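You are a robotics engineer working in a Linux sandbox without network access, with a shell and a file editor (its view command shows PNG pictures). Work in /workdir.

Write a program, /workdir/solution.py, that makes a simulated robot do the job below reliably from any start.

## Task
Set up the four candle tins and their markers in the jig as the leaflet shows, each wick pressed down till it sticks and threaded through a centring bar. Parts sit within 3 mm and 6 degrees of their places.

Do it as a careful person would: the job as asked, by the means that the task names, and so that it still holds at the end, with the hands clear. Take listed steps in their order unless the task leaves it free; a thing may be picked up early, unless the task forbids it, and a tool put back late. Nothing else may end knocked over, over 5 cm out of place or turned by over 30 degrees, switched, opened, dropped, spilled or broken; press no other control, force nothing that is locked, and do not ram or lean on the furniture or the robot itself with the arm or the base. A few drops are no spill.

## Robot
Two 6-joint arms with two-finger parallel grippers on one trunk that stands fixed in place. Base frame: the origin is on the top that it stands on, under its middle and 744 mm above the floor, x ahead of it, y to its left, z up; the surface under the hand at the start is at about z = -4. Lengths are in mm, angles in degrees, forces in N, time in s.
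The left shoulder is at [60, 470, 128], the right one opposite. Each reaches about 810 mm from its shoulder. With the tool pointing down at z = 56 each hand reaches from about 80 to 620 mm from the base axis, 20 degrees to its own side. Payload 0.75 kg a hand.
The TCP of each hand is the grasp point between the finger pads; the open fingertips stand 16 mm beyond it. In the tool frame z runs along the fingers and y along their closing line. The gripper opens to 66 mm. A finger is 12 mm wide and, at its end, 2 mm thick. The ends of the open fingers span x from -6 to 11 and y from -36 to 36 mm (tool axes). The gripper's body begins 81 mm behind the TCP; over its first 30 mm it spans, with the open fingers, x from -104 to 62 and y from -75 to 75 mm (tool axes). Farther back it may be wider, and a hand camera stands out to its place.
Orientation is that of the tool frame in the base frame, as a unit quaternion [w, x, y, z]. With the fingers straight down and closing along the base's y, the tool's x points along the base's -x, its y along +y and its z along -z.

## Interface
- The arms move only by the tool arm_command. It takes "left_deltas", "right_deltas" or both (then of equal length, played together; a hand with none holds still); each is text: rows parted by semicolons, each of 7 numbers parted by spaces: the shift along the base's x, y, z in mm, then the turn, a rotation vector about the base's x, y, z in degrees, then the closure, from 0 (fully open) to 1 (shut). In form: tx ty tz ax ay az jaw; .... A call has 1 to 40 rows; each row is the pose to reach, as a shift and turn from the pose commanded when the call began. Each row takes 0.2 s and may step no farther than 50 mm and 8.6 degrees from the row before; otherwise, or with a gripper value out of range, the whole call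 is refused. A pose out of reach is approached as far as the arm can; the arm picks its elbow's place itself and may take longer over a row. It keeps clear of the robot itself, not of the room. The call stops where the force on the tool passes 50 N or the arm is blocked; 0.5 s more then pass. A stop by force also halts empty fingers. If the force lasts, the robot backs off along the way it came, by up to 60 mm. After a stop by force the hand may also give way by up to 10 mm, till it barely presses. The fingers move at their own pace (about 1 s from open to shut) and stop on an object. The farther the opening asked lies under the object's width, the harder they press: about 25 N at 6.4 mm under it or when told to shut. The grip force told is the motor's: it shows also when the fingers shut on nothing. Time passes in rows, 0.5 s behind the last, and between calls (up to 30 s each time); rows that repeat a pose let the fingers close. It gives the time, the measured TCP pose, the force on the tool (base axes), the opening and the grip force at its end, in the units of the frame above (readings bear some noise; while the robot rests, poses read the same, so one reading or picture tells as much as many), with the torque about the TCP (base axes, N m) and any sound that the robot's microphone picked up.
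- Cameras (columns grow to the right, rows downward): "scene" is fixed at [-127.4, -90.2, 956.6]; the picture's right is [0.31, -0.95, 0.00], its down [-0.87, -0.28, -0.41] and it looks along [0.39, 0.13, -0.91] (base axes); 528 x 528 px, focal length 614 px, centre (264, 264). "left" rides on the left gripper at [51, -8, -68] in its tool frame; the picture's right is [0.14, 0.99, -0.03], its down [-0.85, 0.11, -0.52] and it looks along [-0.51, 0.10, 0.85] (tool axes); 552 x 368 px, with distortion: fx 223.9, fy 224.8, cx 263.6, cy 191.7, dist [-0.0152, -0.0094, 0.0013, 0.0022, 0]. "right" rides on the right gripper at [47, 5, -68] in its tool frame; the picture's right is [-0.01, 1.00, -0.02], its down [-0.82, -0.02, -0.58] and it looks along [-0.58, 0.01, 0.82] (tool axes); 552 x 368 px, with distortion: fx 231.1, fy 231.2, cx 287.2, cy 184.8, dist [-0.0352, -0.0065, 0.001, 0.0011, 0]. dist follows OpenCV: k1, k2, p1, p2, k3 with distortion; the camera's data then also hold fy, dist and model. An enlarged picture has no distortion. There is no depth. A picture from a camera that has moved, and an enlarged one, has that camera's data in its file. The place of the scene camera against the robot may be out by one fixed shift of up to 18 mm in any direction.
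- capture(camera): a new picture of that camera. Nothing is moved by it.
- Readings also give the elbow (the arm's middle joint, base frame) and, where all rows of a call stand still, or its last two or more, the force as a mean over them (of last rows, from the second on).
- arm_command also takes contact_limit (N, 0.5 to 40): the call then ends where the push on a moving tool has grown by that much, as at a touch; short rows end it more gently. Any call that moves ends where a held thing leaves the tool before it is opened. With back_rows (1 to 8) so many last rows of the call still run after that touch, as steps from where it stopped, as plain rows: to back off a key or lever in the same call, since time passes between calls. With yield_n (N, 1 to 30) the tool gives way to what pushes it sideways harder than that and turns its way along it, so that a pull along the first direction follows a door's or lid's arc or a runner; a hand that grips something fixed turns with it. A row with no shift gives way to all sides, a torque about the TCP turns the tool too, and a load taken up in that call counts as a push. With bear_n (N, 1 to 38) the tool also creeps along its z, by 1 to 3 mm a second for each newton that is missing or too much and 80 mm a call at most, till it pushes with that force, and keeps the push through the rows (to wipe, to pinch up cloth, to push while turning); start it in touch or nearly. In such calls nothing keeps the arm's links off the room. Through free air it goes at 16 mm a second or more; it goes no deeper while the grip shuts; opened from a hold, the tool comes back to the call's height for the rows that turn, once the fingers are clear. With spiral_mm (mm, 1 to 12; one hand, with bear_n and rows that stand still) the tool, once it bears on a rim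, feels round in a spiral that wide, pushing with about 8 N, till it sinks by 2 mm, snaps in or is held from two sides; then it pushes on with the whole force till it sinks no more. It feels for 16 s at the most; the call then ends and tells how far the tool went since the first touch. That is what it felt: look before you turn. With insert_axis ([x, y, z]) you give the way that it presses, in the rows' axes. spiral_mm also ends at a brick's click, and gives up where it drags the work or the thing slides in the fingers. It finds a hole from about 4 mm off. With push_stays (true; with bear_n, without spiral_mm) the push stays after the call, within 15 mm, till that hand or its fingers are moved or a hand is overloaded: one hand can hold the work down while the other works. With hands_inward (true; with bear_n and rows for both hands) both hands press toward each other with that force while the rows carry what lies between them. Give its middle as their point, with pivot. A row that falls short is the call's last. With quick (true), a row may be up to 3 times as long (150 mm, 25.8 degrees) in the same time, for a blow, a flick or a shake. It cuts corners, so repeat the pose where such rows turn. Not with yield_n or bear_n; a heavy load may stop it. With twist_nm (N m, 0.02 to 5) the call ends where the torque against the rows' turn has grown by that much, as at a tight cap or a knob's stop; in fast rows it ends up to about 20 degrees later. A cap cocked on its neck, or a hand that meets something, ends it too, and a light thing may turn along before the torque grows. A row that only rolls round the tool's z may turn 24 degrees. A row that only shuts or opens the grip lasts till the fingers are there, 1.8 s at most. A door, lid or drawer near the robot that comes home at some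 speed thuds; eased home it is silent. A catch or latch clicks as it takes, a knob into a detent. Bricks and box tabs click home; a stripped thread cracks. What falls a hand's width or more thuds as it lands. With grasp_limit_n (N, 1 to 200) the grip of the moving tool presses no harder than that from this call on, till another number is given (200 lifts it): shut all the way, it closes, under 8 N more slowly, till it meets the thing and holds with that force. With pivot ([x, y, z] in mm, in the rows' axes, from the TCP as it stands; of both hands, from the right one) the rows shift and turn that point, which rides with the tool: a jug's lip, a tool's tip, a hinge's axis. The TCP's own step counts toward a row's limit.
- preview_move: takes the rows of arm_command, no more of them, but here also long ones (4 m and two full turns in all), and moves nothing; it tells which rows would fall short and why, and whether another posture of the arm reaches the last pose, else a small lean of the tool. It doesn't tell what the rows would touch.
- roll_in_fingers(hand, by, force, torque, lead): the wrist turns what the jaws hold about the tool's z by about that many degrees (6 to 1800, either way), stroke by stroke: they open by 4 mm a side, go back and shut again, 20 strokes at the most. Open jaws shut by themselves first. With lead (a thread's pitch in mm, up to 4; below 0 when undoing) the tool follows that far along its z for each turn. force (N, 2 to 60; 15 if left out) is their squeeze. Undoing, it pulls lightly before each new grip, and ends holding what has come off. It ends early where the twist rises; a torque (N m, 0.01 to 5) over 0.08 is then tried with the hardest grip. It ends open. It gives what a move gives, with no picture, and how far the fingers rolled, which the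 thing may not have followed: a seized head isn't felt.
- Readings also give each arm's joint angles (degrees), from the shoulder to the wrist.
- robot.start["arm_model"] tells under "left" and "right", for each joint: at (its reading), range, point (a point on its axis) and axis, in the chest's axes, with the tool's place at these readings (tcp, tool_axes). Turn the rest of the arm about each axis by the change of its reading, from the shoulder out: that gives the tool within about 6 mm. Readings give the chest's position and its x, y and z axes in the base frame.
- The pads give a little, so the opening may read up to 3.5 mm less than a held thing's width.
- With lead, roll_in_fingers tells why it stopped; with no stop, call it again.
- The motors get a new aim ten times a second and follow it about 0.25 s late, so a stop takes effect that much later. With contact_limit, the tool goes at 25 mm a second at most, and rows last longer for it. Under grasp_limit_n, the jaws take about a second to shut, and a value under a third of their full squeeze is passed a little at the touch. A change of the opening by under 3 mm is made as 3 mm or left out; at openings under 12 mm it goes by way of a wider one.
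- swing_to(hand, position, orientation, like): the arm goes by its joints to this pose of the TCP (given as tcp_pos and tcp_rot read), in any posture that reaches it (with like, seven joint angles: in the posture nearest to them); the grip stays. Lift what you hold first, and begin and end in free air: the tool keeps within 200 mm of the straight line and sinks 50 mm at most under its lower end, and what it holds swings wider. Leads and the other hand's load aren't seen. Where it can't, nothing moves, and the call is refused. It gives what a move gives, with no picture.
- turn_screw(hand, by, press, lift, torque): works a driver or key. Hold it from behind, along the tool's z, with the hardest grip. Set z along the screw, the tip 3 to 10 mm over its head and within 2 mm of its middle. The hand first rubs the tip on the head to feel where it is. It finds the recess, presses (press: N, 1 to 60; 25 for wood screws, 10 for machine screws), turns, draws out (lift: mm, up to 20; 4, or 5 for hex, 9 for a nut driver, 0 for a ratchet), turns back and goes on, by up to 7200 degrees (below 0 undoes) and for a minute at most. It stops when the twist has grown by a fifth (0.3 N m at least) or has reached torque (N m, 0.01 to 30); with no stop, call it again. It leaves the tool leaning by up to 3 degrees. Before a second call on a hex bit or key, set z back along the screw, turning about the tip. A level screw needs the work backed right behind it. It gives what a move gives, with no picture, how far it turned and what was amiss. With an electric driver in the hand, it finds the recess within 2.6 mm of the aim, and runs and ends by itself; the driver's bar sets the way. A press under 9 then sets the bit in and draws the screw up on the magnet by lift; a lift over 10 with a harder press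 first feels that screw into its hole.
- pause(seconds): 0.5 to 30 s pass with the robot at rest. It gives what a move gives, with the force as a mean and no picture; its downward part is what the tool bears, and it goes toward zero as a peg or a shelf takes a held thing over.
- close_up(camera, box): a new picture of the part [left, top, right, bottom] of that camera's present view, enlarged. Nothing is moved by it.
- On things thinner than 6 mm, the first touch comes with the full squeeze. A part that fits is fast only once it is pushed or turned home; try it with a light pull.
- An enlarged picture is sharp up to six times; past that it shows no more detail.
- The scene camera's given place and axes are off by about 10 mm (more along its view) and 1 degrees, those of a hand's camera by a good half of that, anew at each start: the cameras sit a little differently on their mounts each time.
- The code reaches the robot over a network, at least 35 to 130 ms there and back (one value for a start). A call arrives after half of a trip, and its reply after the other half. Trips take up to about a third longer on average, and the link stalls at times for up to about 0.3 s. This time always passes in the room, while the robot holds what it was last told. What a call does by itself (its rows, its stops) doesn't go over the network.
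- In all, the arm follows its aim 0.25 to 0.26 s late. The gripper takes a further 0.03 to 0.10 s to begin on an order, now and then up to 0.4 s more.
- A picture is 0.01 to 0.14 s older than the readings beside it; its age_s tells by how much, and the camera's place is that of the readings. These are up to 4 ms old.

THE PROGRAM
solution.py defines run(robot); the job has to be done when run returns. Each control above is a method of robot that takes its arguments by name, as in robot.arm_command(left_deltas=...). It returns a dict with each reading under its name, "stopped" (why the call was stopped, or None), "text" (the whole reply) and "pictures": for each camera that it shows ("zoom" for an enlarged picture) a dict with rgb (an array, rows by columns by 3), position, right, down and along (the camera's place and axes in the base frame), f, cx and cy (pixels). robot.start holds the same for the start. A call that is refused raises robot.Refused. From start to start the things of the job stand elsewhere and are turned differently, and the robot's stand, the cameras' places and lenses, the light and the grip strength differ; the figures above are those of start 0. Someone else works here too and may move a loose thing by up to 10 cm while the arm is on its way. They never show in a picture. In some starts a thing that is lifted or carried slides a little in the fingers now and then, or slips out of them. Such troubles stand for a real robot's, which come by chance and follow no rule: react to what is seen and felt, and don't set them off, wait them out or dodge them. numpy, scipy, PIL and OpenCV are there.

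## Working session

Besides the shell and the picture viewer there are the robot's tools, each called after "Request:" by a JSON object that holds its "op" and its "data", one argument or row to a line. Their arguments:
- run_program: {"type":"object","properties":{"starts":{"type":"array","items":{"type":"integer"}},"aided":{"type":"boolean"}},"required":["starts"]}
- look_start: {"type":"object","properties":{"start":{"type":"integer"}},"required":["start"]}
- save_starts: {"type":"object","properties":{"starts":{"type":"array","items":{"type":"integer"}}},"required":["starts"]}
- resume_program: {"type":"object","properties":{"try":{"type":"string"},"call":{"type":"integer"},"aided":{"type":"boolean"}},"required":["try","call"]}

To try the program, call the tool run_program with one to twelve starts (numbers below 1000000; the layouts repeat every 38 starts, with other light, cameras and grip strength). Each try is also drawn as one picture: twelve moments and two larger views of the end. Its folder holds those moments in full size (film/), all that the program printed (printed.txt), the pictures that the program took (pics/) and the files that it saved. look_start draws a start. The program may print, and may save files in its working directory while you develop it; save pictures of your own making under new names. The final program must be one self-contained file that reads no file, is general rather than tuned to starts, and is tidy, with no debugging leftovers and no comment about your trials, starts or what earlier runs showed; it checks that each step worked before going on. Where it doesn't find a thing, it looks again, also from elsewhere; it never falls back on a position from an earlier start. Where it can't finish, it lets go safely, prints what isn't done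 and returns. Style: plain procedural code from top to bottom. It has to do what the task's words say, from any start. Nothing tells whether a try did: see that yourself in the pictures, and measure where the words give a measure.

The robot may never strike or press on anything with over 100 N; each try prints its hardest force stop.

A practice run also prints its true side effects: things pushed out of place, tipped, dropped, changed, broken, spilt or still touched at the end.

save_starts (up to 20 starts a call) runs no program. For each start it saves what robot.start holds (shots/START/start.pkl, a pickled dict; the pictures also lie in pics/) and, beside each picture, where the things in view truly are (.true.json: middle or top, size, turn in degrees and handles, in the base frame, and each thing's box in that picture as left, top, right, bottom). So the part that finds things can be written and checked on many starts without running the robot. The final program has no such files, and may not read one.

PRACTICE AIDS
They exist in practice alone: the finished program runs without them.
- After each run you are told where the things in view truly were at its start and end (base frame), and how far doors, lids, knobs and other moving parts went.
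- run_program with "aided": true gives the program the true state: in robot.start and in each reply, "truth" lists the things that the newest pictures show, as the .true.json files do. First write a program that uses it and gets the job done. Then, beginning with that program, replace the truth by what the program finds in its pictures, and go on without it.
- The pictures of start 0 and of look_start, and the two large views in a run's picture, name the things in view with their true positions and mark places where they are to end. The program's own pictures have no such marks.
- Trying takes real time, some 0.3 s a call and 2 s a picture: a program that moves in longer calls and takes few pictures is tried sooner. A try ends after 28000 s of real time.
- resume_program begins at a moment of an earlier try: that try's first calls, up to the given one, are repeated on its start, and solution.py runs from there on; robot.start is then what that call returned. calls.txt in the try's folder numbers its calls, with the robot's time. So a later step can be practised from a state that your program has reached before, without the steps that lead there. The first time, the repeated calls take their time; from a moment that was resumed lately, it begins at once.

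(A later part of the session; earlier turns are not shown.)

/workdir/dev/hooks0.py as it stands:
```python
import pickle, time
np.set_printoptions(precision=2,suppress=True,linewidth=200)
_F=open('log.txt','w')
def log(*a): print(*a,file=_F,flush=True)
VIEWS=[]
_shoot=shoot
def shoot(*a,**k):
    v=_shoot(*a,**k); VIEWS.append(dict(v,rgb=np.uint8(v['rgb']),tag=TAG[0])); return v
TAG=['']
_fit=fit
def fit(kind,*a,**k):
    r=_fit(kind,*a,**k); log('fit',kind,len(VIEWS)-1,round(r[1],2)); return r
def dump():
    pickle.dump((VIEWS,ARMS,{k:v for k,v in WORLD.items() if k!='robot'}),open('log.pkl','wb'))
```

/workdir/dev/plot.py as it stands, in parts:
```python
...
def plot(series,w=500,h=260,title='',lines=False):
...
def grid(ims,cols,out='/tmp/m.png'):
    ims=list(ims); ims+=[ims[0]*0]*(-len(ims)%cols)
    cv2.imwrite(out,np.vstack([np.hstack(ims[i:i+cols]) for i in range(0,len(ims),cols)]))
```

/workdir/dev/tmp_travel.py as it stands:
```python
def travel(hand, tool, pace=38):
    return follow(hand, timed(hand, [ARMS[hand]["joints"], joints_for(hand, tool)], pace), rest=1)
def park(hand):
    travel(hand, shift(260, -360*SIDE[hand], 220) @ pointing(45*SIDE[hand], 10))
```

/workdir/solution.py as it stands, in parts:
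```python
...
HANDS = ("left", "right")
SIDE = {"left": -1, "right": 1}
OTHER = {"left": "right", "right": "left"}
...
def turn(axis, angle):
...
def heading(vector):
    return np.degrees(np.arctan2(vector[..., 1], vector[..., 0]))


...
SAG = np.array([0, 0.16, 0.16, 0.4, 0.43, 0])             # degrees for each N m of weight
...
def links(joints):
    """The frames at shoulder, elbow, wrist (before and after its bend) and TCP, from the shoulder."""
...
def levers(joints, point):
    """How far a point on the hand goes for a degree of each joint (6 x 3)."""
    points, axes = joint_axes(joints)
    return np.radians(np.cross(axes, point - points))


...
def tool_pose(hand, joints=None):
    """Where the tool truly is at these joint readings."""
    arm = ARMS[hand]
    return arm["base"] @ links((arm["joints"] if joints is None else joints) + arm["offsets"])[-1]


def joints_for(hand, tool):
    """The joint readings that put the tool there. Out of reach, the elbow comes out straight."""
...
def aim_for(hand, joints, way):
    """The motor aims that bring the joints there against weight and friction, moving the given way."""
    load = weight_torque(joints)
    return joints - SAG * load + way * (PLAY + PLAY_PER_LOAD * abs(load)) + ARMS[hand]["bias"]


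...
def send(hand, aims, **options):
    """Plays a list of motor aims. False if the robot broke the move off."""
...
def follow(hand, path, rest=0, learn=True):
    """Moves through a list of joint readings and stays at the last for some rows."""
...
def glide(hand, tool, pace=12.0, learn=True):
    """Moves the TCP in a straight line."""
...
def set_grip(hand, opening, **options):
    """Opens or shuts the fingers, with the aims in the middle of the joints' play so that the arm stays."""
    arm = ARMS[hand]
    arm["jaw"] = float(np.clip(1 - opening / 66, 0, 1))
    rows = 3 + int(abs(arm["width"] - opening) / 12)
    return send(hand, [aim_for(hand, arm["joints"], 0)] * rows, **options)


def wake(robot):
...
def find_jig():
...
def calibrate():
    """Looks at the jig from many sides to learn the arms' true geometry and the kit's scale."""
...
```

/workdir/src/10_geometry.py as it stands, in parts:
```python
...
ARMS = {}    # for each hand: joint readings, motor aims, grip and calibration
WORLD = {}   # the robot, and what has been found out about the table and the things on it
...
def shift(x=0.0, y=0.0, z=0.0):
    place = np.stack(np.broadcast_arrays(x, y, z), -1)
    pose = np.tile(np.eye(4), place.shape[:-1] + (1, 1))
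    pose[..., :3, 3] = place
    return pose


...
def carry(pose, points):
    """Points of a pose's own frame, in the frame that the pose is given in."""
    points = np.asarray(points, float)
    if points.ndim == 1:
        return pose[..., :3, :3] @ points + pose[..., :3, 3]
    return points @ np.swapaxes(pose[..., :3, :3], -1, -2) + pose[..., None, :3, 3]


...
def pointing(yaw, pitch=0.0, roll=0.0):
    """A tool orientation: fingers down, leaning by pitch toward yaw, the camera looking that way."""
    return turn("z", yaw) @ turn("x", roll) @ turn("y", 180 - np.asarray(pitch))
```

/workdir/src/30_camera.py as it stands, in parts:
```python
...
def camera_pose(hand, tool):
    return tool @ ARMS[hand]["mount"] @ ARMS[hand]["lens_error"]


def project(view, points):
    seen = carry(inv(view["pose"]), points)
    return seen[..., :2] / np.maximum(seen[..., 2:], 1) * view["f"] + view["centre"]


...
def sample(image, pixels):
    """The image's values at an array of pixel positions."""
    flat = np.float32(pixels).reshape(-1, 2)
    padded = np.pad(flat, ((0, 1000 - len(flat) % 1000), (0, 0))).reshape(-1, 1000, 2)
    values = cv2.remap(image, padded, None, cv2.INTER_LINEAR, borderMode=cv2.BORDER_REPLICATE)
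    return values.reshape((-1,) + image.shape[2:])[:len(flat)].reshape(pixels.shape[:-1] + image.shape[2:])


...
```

Request:
{"op": "run_program", "data": {
  "starts": [0,1],
  "aided": true
}}

```text
start 0: the program ran to its end; ended at 287 s after 205 calls; force stops 0; side effects: none; picture: runs/007_start0/film.png
truly, at the start (base frame, mm): wicking jig middle [282.0, 65.0, 10.0], turned -100.0 degrees; black candle tin middle [303.0, 380.0, 33.0], turned -113.0 degrees; black candle tin middle [375.0, 253.0, 33.0], turned 78.0 degrees; gold candle tin middle [406.0, 302.0, 33.0], turned -116.0 degrees; gold candle tin middle [416.0, 375.0, 33.0], turned 153.0 degrees; centring bar middle [121.0, -168.0, 4.0], turned -103.0 degrees; centring bar middle [264.0, -286.0, 9.0], turned -110.0 degrees; centring bar middle [285.0, -205.0, 20.0], turned 139.0 degrees; centring bar middle [393.0, -208.0, 20.0], turned -53.0 degrees; purple scent marker middle [156.0, 286.0, 13.0], turned 91.0 degrees; yellow scent marker middle [184.0, 333.0, 13.0], turned -113.0 degrees; tabbed wick middle [251.0, -98.0, 46.0], turned -113.0 degrees; tabbed wick middle [302.0, -119.0, 46.0], turned 135.0 degrees; tabbed wick middle [354.0, -140.0, 46.0], turned 139.0 degrees; tabbed wick middle [406.0, -161.0, 46.0], turned -12.0 degrees; wick board middle [306.0, -183.0, 5.0], turned -112.0 degrees
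truly, at the end (base frame, mm): wicking jig middle [282.0, 65.0, 10.0], turned -100.0 degrees; black candle tin middle [303.0, 380.0, 33.0], turned -113.0 degrees; black candle tin middle [375.0, 253.0, 33.0], turned 78.0 degrees; gold candle tin middle [406.0, 302.0, 33.0], turned -116.0 degrees; gold candle tin middle [416.0, 375.0, 33.0], turned 153.0 degrees; centring bar middle [121.0, -168.0, 4.0], turned -103.0 degrees; centring bar middle [264.0, -286.0, 9.0], turned -110.0 degrees; centring bar middle [285.0, -205.0, 20.0], turned 139.0 degrees; centring bar middle [393.0, -208.0, 20.0], turned -53.0 degrees; purple scent marker middle [156.0, 286.0, 13.0], turned 91.0 degrees; yellow scent marker middle [184.0, 333.0, 13.0], turned -113.0 degrees; tabbed wick middle [251.0, -98.0, 46.0], turned -113.0 degrees; tabbed wick middle [302.0, -119.0, 46.0], turned 135.0 degrees; tabbed wick middle [354.0, -140.0, 46.0], turned 139.0 degrees; tabbed wick middle [406.0, -161.0, 46.0], turned -12.0 degrees; wick board middle [306.0, -183.0, 5.0], turned -112.0 degrees

start 1: the program ran to its end; ended at 286 s after 203 calls; force stops 0; side effects: none; picture: runs/007_start1/film.png
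truly, at the start (base frame, mm): wicking jig middle [275.0, 138.0, 10.0], turned -4.0 degrees; black candle tin middle [464.0, 471.0, 32.0], turned 42.0 degrees; black candle tin middle [337.0, 325.0, 32.0], turned 154.0 degrees; gold candle tin middle [329.0, 452.0, 32.0], turned 2.0 degrees; gold candle tin middle [415.0, 349.0, 32.0], turned -79.0 degrees; centring bar middle [239.0, -44.0, 3.0], turned 88.0 degrees; centring bar middle [379.0, -255.0, 4.0], turned 45.0 degrees; centring bar middle [414.0, 17.0, 3.0], turned -10.0 degrees; centring bar middle [492.0, -237.0, 3.0], turned 74.0 degrees; purple scent marker middle [199.0, 357.0, 13.0], turned -78.0 degrees; yellow scent marker middle [151.0, 363.0, 13.0], turned 26.0 degrees; tabbed wick middle [282.0, -69.0, 46.0], turned -64.0 degrees; tabbed wick middle [338.0, -71.0, 46.0], turned 85.0 degrees; tabbed wick middle [394.0, -72.0, 46.0], turned 41.0 degrees; tabbed wick middle [450.0, -73.0, 46.0], turned -47.0 degrees; wick board middle [365.0, -129.0, 4.0], turned -91.0 degrees
truly, at the end (base frame, mm): wicking jig middle [275.0, 138.0, 10.0], turned -4.0 degrees; black candle tin middle [464.0, 471.0, 32.0], turned 42.0 degrees; black candle tin middle [337.0, 325.0, 32.0], turned 154.0 degrees; gold candle tin middle [329.0, 452.0, 32.0], turned 2.0 degrees; gold candle tin middle [415.0, 349.0, 32.0], turned -79.0 degrees; centring bar middle [239.0, -44.0, 3.0], turned 88.0 degrees; centring bar middle [379.0, -255.0, 4.0], turned 45.0 degrees; centring bar middle [414.0, 17.0, 3.0], turned -10.0 degrees; centring bar middle [492.0, -237.0, 3.0], turned 74.0 degrees; purple scent marker middle [199.0, 357.0, 13.0], turned -78.0 degrees; yellow scent marker middle [151.0, 363.0, 13.0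], turned 26.0 degrees; tabbed wick middle [282.0, -69.0, 46.0], turned -64.0 degrees; tabbed wick middle [338.0, -71.0, 46.0], turned 85.0 degrees; tabbed wick middle [394.0, -72.0, 46.0], turned 41.0 degrees; tabbed wick middle [450.0, -73.0, 46.0], turned -47.0 degrees; wick board middle [365.0, -129.0, 4.0], turned -91.0 degrees
```

```bash
cd /workdir; for s in 0 1; do grep ^fit runs/007_start$s/log.txt | awk '{printf "%s ",$4}'; echo; grep -v ^fit runs/007_start$s/log.txt | tail -n +5; done
```

```text
0.48 0.85 0.95 0.97 0.97 0.93 0.99 0.94 0.98 0.94 0.95 0.94 0.93 0.95 0.87 0.96 0.95 0.93 0.94 0.95 0.94 0.94 0.28 0.93 0.88 0.94 0.96 0.94 0.99 0.99 0.93 
True [[ -0.17   0.98   0.   288.48]
 [ -0.98  -0.17   0.    67.84]
 [  0.     0.     1.    23.86]
 [  0.     0.     0.     1.  ]] 0.9304809207311658 66.22078204154968
{'name': 'wicking jig', 'centre': [282.0, 65.0, 10.0], 'size': [214.0, 158.0, 28.0], 'yaw': -100.0, 'tilt': 0, 'foot_top_z': [-4.0, 24.0]}
[ 0.12 -0.75 -0.27  0.31 -1.27  0.58] [-10.11   2.36 -10.36  -0.26   0.06   0.1 ] [-0.03 -0.    0.04 -0.07 -0.02 -0.03]
[-0.79 -0.18 -0.15  2.88 -2.29 -1.23] [ 0.04  1.19 -2.49 -0.59  0.02 -0.01] [-0.07  0.04 -0.05  0.11  0.02 -0.07]
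66 66.0
30 29.9
0 0.0
66 66.0
30 29.9
0 0.0
[ 0.5 -0.6 -0.4] [ 0.6  0.  -0.5] [-0.5 -0.7 -0.7] [0.4 0.1 0.7] [0.5 1.3 1.7] [-0.4  1.1  1.2] [-0.1  1.5  1.2]
[-0.4 -0.7 -1.4] [ 0.3  0.2 -3. ] [-0.5 -0.   0.5] [ 0.1 -0.2 -0.3] [-0.1 -1.  -0.6] [-0.  -1.7 -0.3] [-0.  -1.7 -0.3]
[-0.9  0.2  1. ] [0.1 0.4 0.2] [-0.2 -0.7 -0.4] [-0.3  0.2  0.3] [-0.4  0.1  0.2] [0.  0.9 1. ] [-0.1  0.7  1. ]
[ 1.4 -0.6 -0. ] [0.2 0.7 0.6] [-0.7  0.1  0.5] [ 0.9  0.6 -0.1] [ 0.6 -0.8  0.2] [ 0.5 -0.8  0.3] [ 0.5 -0.8  0.3]
[ 0.9  0.7 -0.4] [ 1.8  0.2 -1.1] [-0.6 -0.5 -0.4] [-0.7  0.4  0.2] [-0.3 -0.8 -0.8] [-0.2 -0.7 -0.9] [-0.2 -0.7 -0.9]
[ 0.1 -0.5  0.4] [-0.1  0.8 -0.4] [ 0.4 -0.2 -1. ] [ 0.5  0.  -0.4] [ 0.3 -0.   0.1] [ 0.3 -0.   0.1] [ 0.3 -0.   0.1]
[ 0.4 -0.5 -0.5] [1.9 0.1 0.4] [ 0.2  1.2 -0.1] [ 0.8 -0.1  0.6] [-0.3 -0.5 -1.2] [-0.7 -0.3 -1.7] [-0.7 -0.3 -1.7]
[-0.2 -0.2  0.4] [0.6 0.3 0.7] [ 0.1 -0.8  0.2] [ 0.  -0.7  0.2] [-0.1 -0.8  0.2] [-0.2 -0.9  0.2] [-0.2 -0.9  0.2]
[-0.7 -0.4  1.4] [ 0.8  0.7 -0.3] [1.3 0.7 0.4] [-0.2 -0.3  0.2] [-0.5  0.1 -0.1] [-0.2  0.6 -0.3] [-0.2  0.6 -0.3]
[-0.5  0.4 -0.7] [-0.4  1.8  0.2] [ 0.2 -0.3 -0.2] [ 0.3 -0.2 -0.1] [-0.2  0.1 -0.1] [-0.3  0.  -0. ] [-0.3  0.  -0. ]
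[-1.1 -0.   0.8] [-1.2  0.3 -0.6] [-1.  -0.5 -1.3] [-0.9 -0.6 -0.4] [0.  0.4 0.1] [ 0.1  0.1 -0.1] [ 0.2  0.2 -0.1]
[ 0.5 -0.1 -0.4] [ 0.2  0.6 -0.4] [-0.1 -0.9 -0.1] [ 0.2 -0.5  0.1] [-0.3 -0.5  0.1] [-0.6 -1.1  0.3] [-0.6 -1.1  0.3]
[-0.05 -0.08  0.07  0.07 -0.09 -0.03]
0.48 0.88 1.0 0.97 1.0 0.91 1.0 0.94 0.97 1.0 0.94 0.97 0.98 0.95 1.0 0.99 0.98 0.98 1.0 0.98 0.87 0.92 0.93 0.98 0.99 0.94 0.97 1.0 0.97 0.93 
True [[  1.     0.08   0.   276.08]
 [ -0.08   1.     0.   135.85]
 [  0.     0.     1.    24.06]
 [  0.     0.     0.     1.  ]] 0.9345428427594108 64.73176312446594
{'name': 'wicking jig', 'centre': [275.0, 138.0, 10.0], 'size': [215.0, 159.0, 28.0], 'yaw': -4.0, 'tilt': 0, 'foot_top_z': [-4.0, 24.0]}
[-0.43  0.29 -0.33 -0.3  -0.91 -1.33] [ -5.15  -3.09 -10.52   0.61   0.17   0.17] [ 0.01 -0.19  0.11 -0.05 -0.04  0.  ]
[-0.17  0.37  0.22 -1.03  1.17  0.66] [-3.1   2.03 -4.22 -0.45  0.57  0.4 ] [ 0.   -0.04  0.09  0.04 -0.06  0.01]
66 66.0
30 29.9
0 0.0
66 66.0
30 29.9
0 0.0
[ 0.9 -1.1 -0.1] [-0.8  0.4 -0.6] [ 0.3  0.2 -0.6] [-0.   0.1 -0. ] [ 0.1 -0.1 -0. ] [ 0.  -0.1 -0.1] [ 0.  -0.1 -0.1]
[-1.9  0.6 -1.2] [ 0.5 -0.5 -1. ] [ 0.6 -0.5 -0.9] [-0.6 -0.3 -0.3] [ 0.1 -0.7  1.4] [ 0.9 -2.1  1.1] [ 0.8 -2.6  1.2]
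[-0.4  0.5 -0.5] [ 1.8 -0.3 -1.2] [ 0.7 -0.1  0.1] [0.  0.2 0.6] [-0.  -0.1 -1.3] [-0.6 -0.5 -1.7] [-0.6 -0.4 -1.6]
[ 0.3 -0.5  0.7] [ 0.2  0.5 -0.3] [ 0.4 -0.5 -0.2] [ 0.1 -0.4  0.9] [-0.3  0.2 -1.6] [ 0.1 -0.3 -1.5] [ 0.1 -0.3 -1.5]
[-0.2  0.4 -0.2] [0.  0.3 0.5] [0.3 0.3 0.2] [ 0.  -0.9 -0.2] [-0.8  0.8 -0.1] [-1.5  0.4 -0.2] [-1.5  0.4 -0.2]
[-0.3  1.5 -0.1] [ 0.4 -0.8 -0.2] [ 0.2 -0.2 -0.7] [0.8 0.1 0.6] [-0.   0.1 -0.3] [-0.2 -0.2 -0.4] [-0.2 -0.2 -0.4]
[ 0.3 -1.1  0.4] [-0.   1.2 -1.2] [ 0.4 -0.9 -1.1] [ 0.3 -0.2 -0. ] [ 0.3 -0.2 -0.1] [ 0.4 -0.  -0.1] [ 0.5 -0.  -0.1]
[-0.3 -0.1  0.7] [-0.4 -0.8  0.4] [-0.6 -1.  -1.1] [-0.8 -0.7 -0.5] [ 0.5  0.9 -0.1] [ 0.3  0.4 -0. ] [ 0.3  0.4 -0. ]
[-0.2 -0.8  0. ] [-0.1  0.4  0.1] [ 0.8 -0.8  1.3] [-0.1 -1.   0.4] [-0.2  1.1  0.3] [0.  1.2 0.3] [0.  1.2 0.3]
[ 0.3 -0.5  0.7] [0.3 0.3 0.1] [-0.4  0.5  1.1] [ 1.5 -0.8  0.6] [ 0.6 -0.7 -0.6] [ 0.1 -0.9 -0.5] [ 0.1 -0.9 -0.5]
[-0.1 -0.4 -0. ] [0.4 0.  0.7] [-0.2  0.2 -0.4] [0.8 1.  2. ] [0.3 0.1 0.2] [ 0.2 -0.1 -0.1] [ 0.2 -0.1 -0.1]
[-1.4 -0.4 -0.5] [ 0.2 -0.7  0.1] [-0.8  0.2 -0.5] [ 1.1 -0.4  1. ] [-0.5 -0.4  1.2] [-0.5  0.1  1.3] [-0.5  0.1  1.3]
[ 0.1   0.05 -0.01 -0.04  0.03  0.3 ]
```

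```bash
cd /workdir; cat > dev/lib.py <<'E'
import sys,glob,pickle,time,json,os
sys.path.insert(0,'/workdir/dev')
from plot import *
for _f in sorted(glob.glob('/workdir/src/*.py')): exec(compile(open(_f).read(),_f,'exec'))
np.set_printoptions(precision=2,suppress=True,linewidth=200)
def load(run):
    V,A,W=pickle.load(open(f'/workdir/runs/{run}/log.pkl','rb'))[:3]
    ARMS.clear();ARMS.update(A);WORLD.clear();WORLD.update(W)
    for v in V: v['rgb']=np.float32(v['rgb'])
    return V
def bgr(v,g=1): return np.uint8(255*(v['rgb'][...,::-1]/255)**g).copy()
def dots(im,v,P,col=(0,255,255),z=1):
    for u in project(v,np.reshape(P,(-1,3))):
        if abs(u).max()<3000: cv2.circle(im,tuple(np.int32(((u+.5)*z-.5)*16)),10,col,-1,cv2.LINE_AA,4)
E
cat > /tmp/a.py <<'E'
exec(open('dev/lib.py').read())
V=load('007_start1'); G=[v for v in V if v['tag']=='grip']; ims=[]
for i,v in enumerate(G):
    if i not in (0,4,8,12,1,3,5,9,11): continue
    T=shift(330,-100,160)@pointing((20,110,200,-70)[i//4]); im=bgr(v,.6)
    for ax,col in((0,(0,0,255)),(1,(0,255,0))):
        if abs(T[:3,ax]@v['pose'][:3,0])>.6: dots(im,v,carry(T,[np.eye(3)[ax]*a+[0,0,z] for a in range(-100,101,20) for z in range(-200,21,20)]),col)
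    dots(im,v,T[:3,3],(255,255,0)); dots(im,v,camera_pose('right',T)[:3,3],(255,0,255))
    ims.append((i%2,im))
grid([b for a,b in sorted(ims,key=lambda t:t[0])],3)
E
python3 /tmp/a.py
```

```text
(no output)
```

View /tmp/m.png

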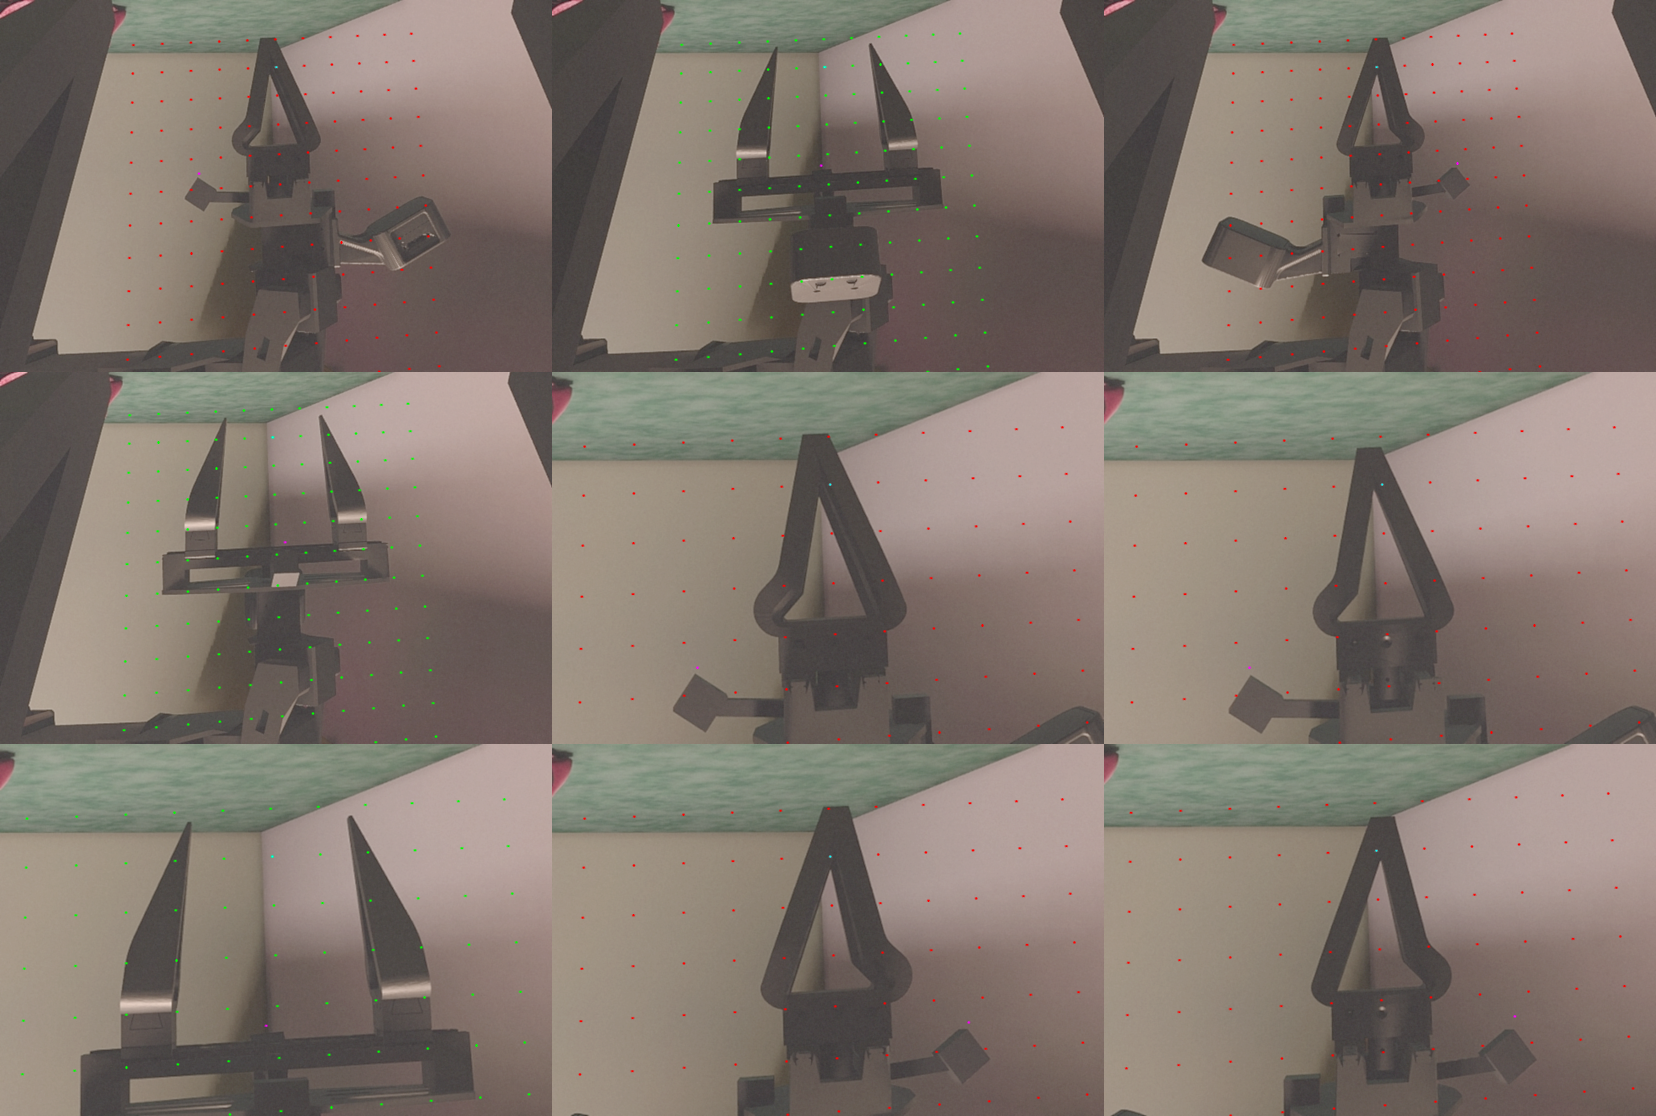

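```bash
cd /workdir; cat >> dev/lib.py <<'E'
def rect(v,T,a,b,ra,rb,k,tick=10,g=.6,off=(0,0,0)):
    A,B=np.meshgrid(np.arange(ra[0],ra[1],1/k),np.arange(rb[1],rb[0],-1/k)); P=A[...,None]*np.array(a)+B[...,None]*np.array(b)+off
    im=sample(bgr(v,g),project(v,carry(T,P.reshape(-1,3)))).reshape(A.shape+(3,)).copy(); o=im.copy()
    for x in np.arange(np.ceil(ra[0]/tick)*tick,ra[1],tick):
        u=int(round((x-ra[0])*k)); cv2.line(o,(u,0),(u,9999),(0,255,255)); [cv2.putText(i,f'{x:g}',(u-8,10),0,.35,(255,0,0)) for i in(im,o)]
    for y in np.arange(np.ceil(rb[0]/tick)*tick,rb[1],tick):
        u=int(round((rb[1]-y)*k)); cv2.line(o,(0,u),(9999,u),(0,255,255)); [cv2.putText(i,f'{y:g}',(0,u+3),0,.35,(255,0,0)) for i in(im,o)]
    return cv2.addWeighted(im,.75,o,.25,0)
E
cat > /tmp/a.py <<'E'
exec(open('dev/lib.py').read())
V=load('007_start1'); G=[v for v in V if v['tag']=='grip']
T=lambda i:shift(330,-100,160)@pointing((20,110,200,-70)[i//4])
X,Y,Z=np.eye(3)
ims=[rect(G[3],T(3),X,Z,(-65,65),(-95,25),4),rect(G[13],T(13),Y,Z,(-65,65),(-95,25),4,off=(3,0,0)),rect(G[2],T(2),X,Z,(-150,110),(-215,25),2,20)]
for run in['007_start0','007_start1']:
    V=load(run)
    for v in [v for v in V if v['tag']=='tips' and v['width']>60]:
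        ims.append(np.hstack([rect(v,v['tool'],X,Z,(-10,16),(-2,22),10,2,off=(0,s*33,0)) for s in(-1,1)]))
ims=ims[:3]+[np.vstack(ims[3:5]),np.vstack(ims[5:7])]
grid(ims,3)
E
python3 /tmp/a.py
```

```text
(no output)
```

View /tmp/m.png

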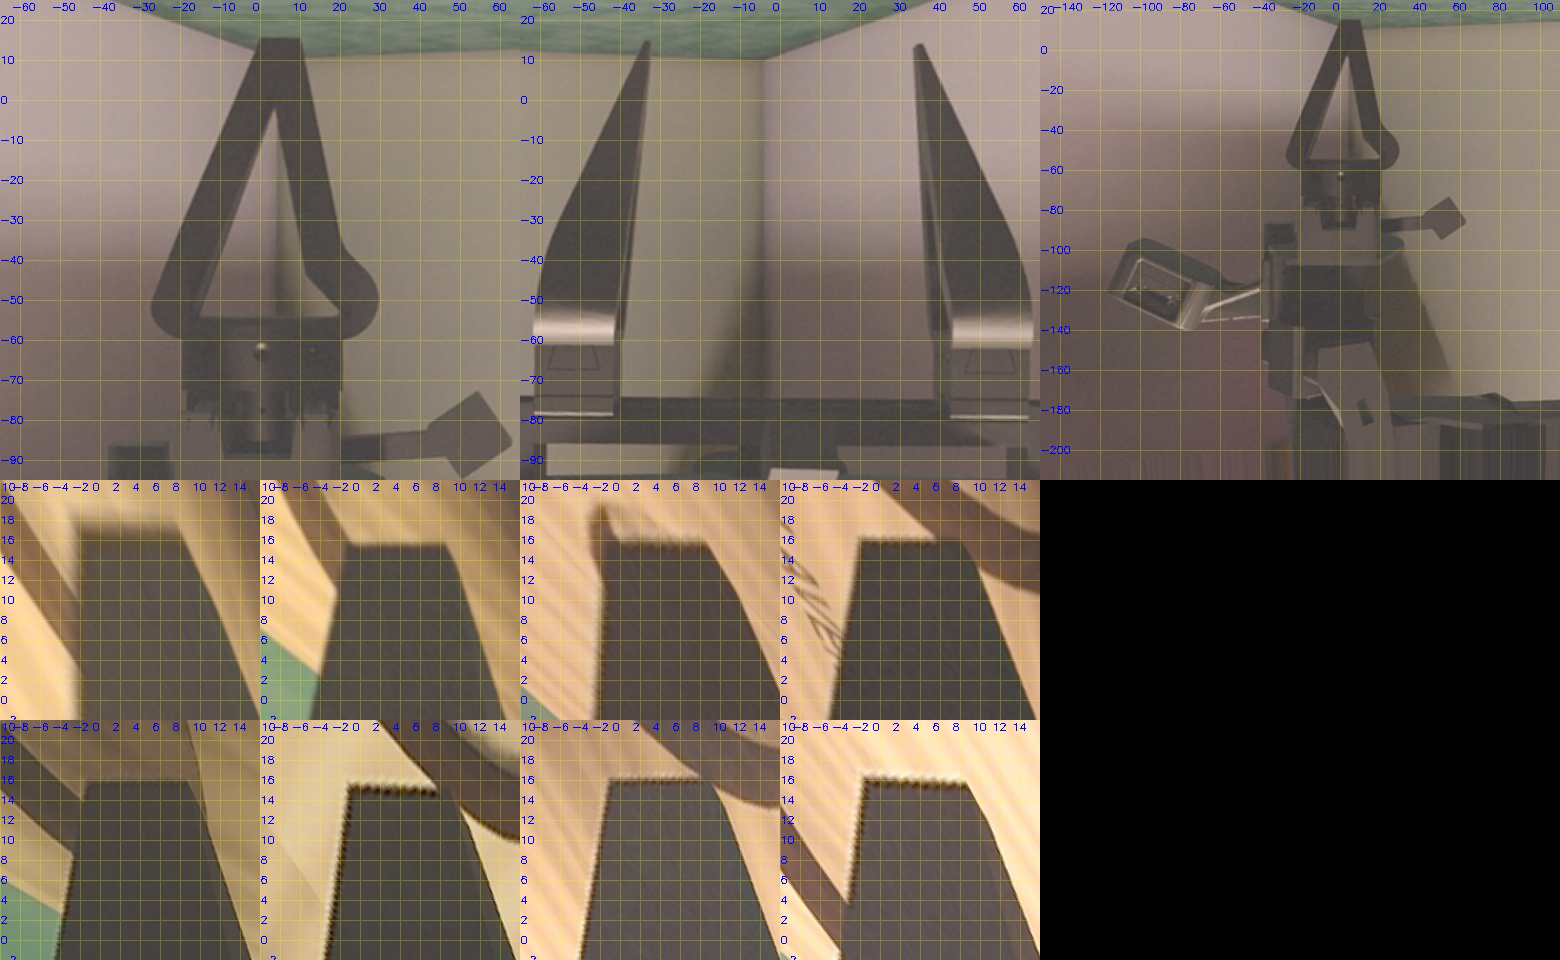

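```bash
cd /workdir
cat > dev/exp2.py <<'E'
def settle(h,G,tol=.6):
    for i in range(8):
        e=tool_pose(h)[:3,3]-G[:3,3]
        if norm(e*[1,1,.6])<tol: break
        follow(h,[joints_for(h,G)])
    log('settle',i,e)
def run(robot):
    wake(robot)
    ac=robot.arm_command
    for h in HANDS: park(h)
    T=robot.capture(camera='scene')['truth']+robot.start['truth']
    find_jig(); calibrate(); s=WORLD['scale']; J=WORLD['jig']
    off=J[:3,3]-[x for x in T if x['name']=='wicking jig'][0]['centre']; off[2]=0
    def tr(name): return [x for x in T if x['name']==name]
    def show(h,name,cen,size,yaws):
        o=OTHER[h]; TAG[0]=name
        travel(o,shift(250,-150*SIDE[o],150)@pointing(80*SIDE[o],55))
        for yaw,pitch in yaws:
            travel(h,shift(280,-20*SIDE[h],150)@pointing(yaw*SIDE[h],pitch))
            for c in (o,h):
                shoot(c,carry(tool_pose(h),cen),size); VIEWS[-1]['other']=tool_pose(h)
        park(o)
    def pick(h,top,yaw,depth,w):
        G=shift(*top)@pointing(yaw)@shift(-3.5,0,depth-16)
        travel(h,shift(z=110)@G); set_grip(h,w); glide(h,shift(z=depth+8)@G,25); settle(h,shift(z=depth+5)@G,1); glide(h,G); settle(h,G)
        set_grip(h,0); log('width',ARMS[h]['width']); g=inv(tool_pose(h))@shift(*top)@turn('z',yaw); glide(h,shift(z=120)@G,25); log('width',ARMS[h]['width']); return g
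    def where(h,name,p):
        t=[x for x in robot.capture(camera=h)['truth'] if name in x['name']]
        if t:
            x=min(t,key=lambda x:norm(x['centre']+off-p)); log('  truth',name,carry(inv(J),x['centre']+off)/s,x['yaw'],x['tilt'])
    def place(h,g,top,yaw,name,steps):
        G=J@shift(*np.array(top)*s); G=shift(*G[:3,3])@turn('z',yaw)@inv(g)
        travel(h,shift(z=80)@G); glide(h,shift(z=steps[0]+3)@G); settle(h,shift(z=steps[0])@G); TAG[0]='place'
        shoot(h,G[:3,3]-[0,0,30],50); shoot(OTHER[h],G[:3,3]-[0,0,30],50)
        for z in steps[1:]:
            glide(h,shift(z=z)@G,6,learn=False); log(name,z,tool_pose(h)[:3,3]-G[:3,3])
        where(h,name,G[:3,3]); return G
    def leave(h,G,w,name):
        set_grip(h,w); glide(h,shift(z=80)@G); where(h,name,G[:3,3]); shoot(OTHER[h],G[:3,3]-[0,0,30],50); park(h); set_grip(h,66)
    z=WORLD['table']; h='left'
    x=max(tr('gold candle tin'),key=lambda x:x['centre'][0])
    g=pick(h,[*(x['centre']+off)[:2],z+60*s],0,16,66); show(h,'tin',[3,0,22],35,[(80,0),(80,40)])
    G=place(h,g,[-70,-45,42-12],-60,'tin',[15,11,8,5,2,0,-2,-4]); leave(h,G,66,'tin')
    x=tr('yellow scent marker')[0]
    g=pick(h,[*(x['centre']+off)[:2],z+37*s],0,14,45); show(h,'marker',[3,0,20],24,[(80,0),(80,40)])
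    G=place(h,g,[88,-45,26],-60,'marker',[15,11,8,5,2,0,-2,-4]); leave(h,G,40,'marker')
    h='right'; x=min(tr('tabbed wick'),key=lambda x:x['centre'][0])
    g=pick(h,[*(x['centre']+off)[:2],z+91*s],70,14,25); show(h,'wick',[3,0,40],44,[(80,0),(80,40)])
    G=place(h,g,[-70,-45,76-10.5],70,'wick',[10,6,3,0,-2,-4])
    for F in (0,3,6,10,15,20):
        q=ARMS[h]['joints']; tq=np.degrees(levers(q,carry(links(q)[-1],[3.5,0,16])))@[0,0,-1]/1000
        aim=aim_for(h,q,np.clip(tq/.03,-1,1))+SAG*tq*F
        send(h,[aim]*5); r=robot.pause(seconds=.5); log('press',F,tool_pose(h)[:3,3]-G[:3,3],[l for l in r['text'].split('\n') if not l.startswith(('left','chest'))][3:5]); where(h,'wick',G[:3,3])
        glide(h,shift(z=6)@G,4); log('lift',tool_pose(h)[:3,3]-G[:3,3]); where(h,'tin',G[:3,3]); where(h,'wick',G[:3,3]); glide(h,shift(z=-1)@G,3,learn=False)
    leave(h,G,25,'wick')
    x=min(tr('centring bar'),key=lambda x:x['centre'][0]); yaw=(x['yaw']+30)%180-30
    g=pick(h,[*(x['centre']+off)[:2],z+16*s],yaw,8,35); show(h,'bar',[3,0,16],28,[(-10,0),(80,0),(80,60)])
    G=place(h,g,[-70,-45,40],heading(J[:3,0]),'bar',[40,35,32,28,20,12,6,3,0,-2,-4]); leave(h,G,30,'bar')
    # small steps
    rng=np.random.default_rng(0)
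    for d in (.15,.3,.6,1.2,2.4):
        G=shift(280,-60,150)@pointing(60); travel(h,G); o=[]
        for k in range(14):
            a=ARMS[h]['aim'].copy(); a[4]+=d/3.5 if k else 2; p=tool_pose(h)[:3,3]; send(h,[a]); o.append((turn('z',-62)[:3,:3]@(tool_pose(h)[:3,3]-p)))
        log('step',d,np.mean(o[2:],0),np.std(o[2:],0))
    dump()
E
python3 - <<'E'
s=open('/workdir/dev/hooks0.py').read()
s+='''_tr=take_readings
def take_readings(r):
    _tr(r)
    x=[l for l in r['text'].split('\\n') if not l.startswith(('left_','right_','chest','clock','left joints','right joints'))]
    if x: log('REPLY',r.get('clock'),x)
'''
open('/workdir/dev/hooks0.py','w').write(s)
E
cat src/{10,20,30,40,50}*.py dev/tmp_travel.py src/70*.py dev/hooks0.py dev/exp2.py > solution.py
```

```text
(no output)
```

Request:
{"op": "run_program", "data": {
  "starts": [9],
  "aided": true
}}

```text
start 9: the program ran to its end; ended at 409 s after 358 calls; force stops 0; side effects: none; picture: runs/008_start9/film.png
truly, at the start (base frame, mm): wicking jig middle [261.0, 37.0, 14.0], turned 40.0 degrees; black candle tin middle [376.0, 300.0, 37.0], turned 149.0 degrees; black candle tin middle [379.0, 233.0, 37.0], turned 31.0 degrees; gold candle tin middle [360.0, 367.0, 37.0], turned -115.0 degrees; gold candle tin middle [467.0, 307.0, 37.0], turned 5.0 degrees; centring bar middle [157.0, -205.0, 7.0], turned 154.0 degrees; centring bar middle [327.0, -279.0, 25.0], turned 142.0 degrees; centring bar middle [401.0, -237.0, 25.0], turned 60.0 degrees; centring bar middle [452.0, -313.0, 25.0], turned 150.0 degrees; purple scent marker middle [160.0, 283.0, 17.0], turned -91.0 degrees; yellow scent marker middle [222.0, 276.0, 17.0], turned 103.0 degrees; tabbed wick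 middle [264.0, -177.0, 51.0], turned 100.0 degrees; tabbed wick middle [323.0, -176.0, 51.0], turned -77.0 degrees; tabbed wick middle [382.0, -175.0, 51.0], turned -75.0 degrees; tabbed wick middle [441.0, -175.0, 51.0], turned 125.0 degrees; tin board middle [369.0, 283.0, 8.0], turned -93.0 degrees
truly, at the end (base frame, mm): wicking jig middle [261.0, 37.0, 14.0], turned 40.0 degrees; black candle tin middle [376.0, 300.0, 37.0], turned 149.0 degrees; black candle tin middle [379.0, 233.0, 37.0], turned 31.0 degrees; gold candle tin middle [360.0, 367.0, 37.0], turned -115.0 degrees; gold candle tin middle [237.0, -42.0, 37.0], turned -56.0 degrees; centring bar middle [236.0, -42.0, 61.0], turned -140.0 degrees; centring bar middle [327.0, -279.0, 25.0], turned 142.0 degrees; centring bar middle [401.0, -237.0, 25.0], turned 60.0 degrees; centring bar middle [452.0, -313.0, 25.0], turned 150.0 degrees; purple scent marker middle [160.0, 283.0, 17.0], turned -91.0 degrees; yellow scent marker middle [342.0, 81.0, 39.0], turned 39.0 degrees; tabbed wick middle [237.0, -42.0, 57.0], turned 100.0 degrees; tabbed wick middle [323.0, -176.0, 51.0], turned -77.0 degrees; tabbed wick middle [382.0, -175.0, 51.0], turned -75.0 degrees; tabbed wick middle [441.0, -175.0, 51.0], turned 125.0 degrees; wick board middle [353.0, -237.0, 8.0], turned -89.0 degrees
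```

```bash
cd /workdir; grep -v ^fit runs/008_start9/log.txt
```

```text
settle 3 [ 0.68 -0.61  0.01]
settle 3 [-0.16 -0.53  0.19]
width 52.5
width 52.5
settle 5 [-0.48 -0.05 -0.22]
tin 11 [-0.54 -0.82 12.74]
tin 8 [ 0.85 -0.51 10.32]
tin 5 [ 0.76 -0.34  9.94]
tin 2 [ 0.62 -0.2   9.59]
tin 0 [ 0.53 -0.02  9.43]
tin -2 [0.46 0.03 9.24]
tin -4 [0.45 0.13 9.18]
  truth tin [-70.75 -45.75  18.38] -52.0 1
  truth tin [-69.96 -46.4    8.21] -53.0 0
settle 1 [ 0.54 -0.48 -0.12]
settle 7 [ 0.61 -0.44  1.07]
width 19.9
width 19.9
settle 2 [-0.27  0.22  0.24]
marker 11 [ 0.3  -1.14 10.64]
marker 8 [ 0.3  -1.12 10.51]
marker 5 [ 0.3  -1.2  10.52]
marker 2 [ 0.23 -1.02 10.49]
marker 0 [ 0.26 -1.07 10.51]
marker -2 [ 0.27 -0.95 10.52]
marker -4 [ 0.34 -1.02 10.44]
  truth marker [ 86.78 -46.61  18.38] 42.0 1
  truth marker [ 91.99 -17.94  10.24] 39.0 90
settle 1 [ 0.05 -0.28  0.84]
settle 7 [-0.22 -0.57 -0.23]
width 1.0
width 1.0
settle 2 [-0.28 -0.24  0.57]
wick 6 [0.68 0.25 5.84]
wick 3 [ 0.14 -0.16  2.74]
REPLY 242.4 ['heard: snap']
wick 0 [-0.03 -0.2   1.63]
wick -2 [-0.06 -0.29  1.61]
wick -4 [ 0.02 -0.22  1.53]
  truth wick [-69.31 -45.62  28.55] 100.0 0
press 0 [ 0.   -0.04  1.61] ['right_wrist_force: [0.7, 0.3, 5.9]', 'right_mean force: [0.33, 0.7, 6.41]']
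  truth wick [-69.31 -45.62  28.55] 100.0 0
lift [0.28 0.07 6.88]
  truth tin [-69.31 -45.62  14.31] -54.0 0
  truth wick [-69.31 -45.62  34.65] 100.0 0
press 3 [-0.01 -0.02  1.56] ['right_wrist_force: [2.5, 6.5, 9.6]', 'right_mean force: [2.81, 6.87, 9.3]']
  truth wick [-70.1  -44.97  28.55] 100.0 0
lift [-0.05  0.21  5.97]
  truth tin [-68.67 -44.83  13.29] -55.0 0
  truth wick [-68.67 -44.83  32.61] 100.0 0
press 6 [ 0.06 -0.02  1.47] ['right_wrist_force: [1.6, 5.5, 10.0]', 'right_mean force: [2.12, 5.16, 10.31]']
  truth wick [-69.31 -45.62  28.55] 100.0 0
lift [ 0.24 -0.03  6.64]
  truth tin [-69.31 -45.62  13.29] -55.0 0
  truth wick [-69.31 -45.62  33.63] 100.0 0
press 10 [-0.21  0.58  1.39] ['right_wrist_force: [1.4, 4.5, 13.0]', 'right_mean force: [1.7, 4.14, 13.39]']
  truth wick [-69.45 -44.19  28.55] 100.0 0
lift [-0.02  0.63  6.04]
  truth tin [-68.67 -44.83  13.29] -55.0 0
  truth wick [-68.67 -44.83  32.61] 100.0 0
press 15 [0.54 0.51 1.59] ['right_wrist_force: [0.4, 1.7, 15.1]', 'right_mean force: [0.37, 1.53, 15.09]']
  truth wick [-69.31 -45.62  28.55] 100.0 1
lift [0.44 0.4  5.41]
  truth tin [-69.31 -45.62  13.29] -55.0 1
  truth wick [-69.31 -45.62  33.63] 100.0 1
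press 20 [0.6  0.44 1.38] ['right_wrist_force: [-2.3, -3.5, 16.2]', 'right_mean force: [-1.47, -3.92, 16.05]']
  truth wick [-69.31 -45.62  28.55] 100.0 1
lift [-0.03 -0.13  6.75]
  truth tin [-69.31 -45.62  15.33] -56.0 1
  truth wick [-69.31 -45.62  35.66] 100.0 1
  truth wick [-69.96 -46.4   28.55] 100.0 0
settle 1 [0.74 0.47 0.4 ]
settle 5 [-0.39  0.2   0.02]
width 16.8
width 16.8
settle 4 [ 0.02  0.15 -0.3 ]
bar 35 [-0.01  0.07 34.79]
bar 32 [-0.21 -0.31 32.35]
bar 28 [-0.05 -0.42 26.61]
bar 20 [ 0.85  0.16 19.44]
bar 12 [ 0.77 -0.17 11.43]
bar 6 [ 0.64 -0.53  6.25]
bar 3 [-0.05  0.16  3.28]
bar 0 [0.19 0.05 0.78]
bar -2 [0.38 0.35 0.77]
bar -4 [0.51 0.61 0.67]
  truth bar [-70.75 -45.75  32.61] -140.0 0
  truth bar [-70.75 -45.75  32.61] -140.0 0
step 0.15 [-0.18  0.04 -0.03] [0.4  0.05 0.18]
step 0.3 [-0.29 -0.07  0.06] [0.68 0.17 0.19]
step 0.6 [-0.56  0.07  0.02] [0.77 0.17 0.14]
step 1.2 [-1.22 -0.02  0.17] [0.65 0.4  0.27]
step 2.4 [-2.36  0.02  0.31] [0.92 0.15 0.21]
```

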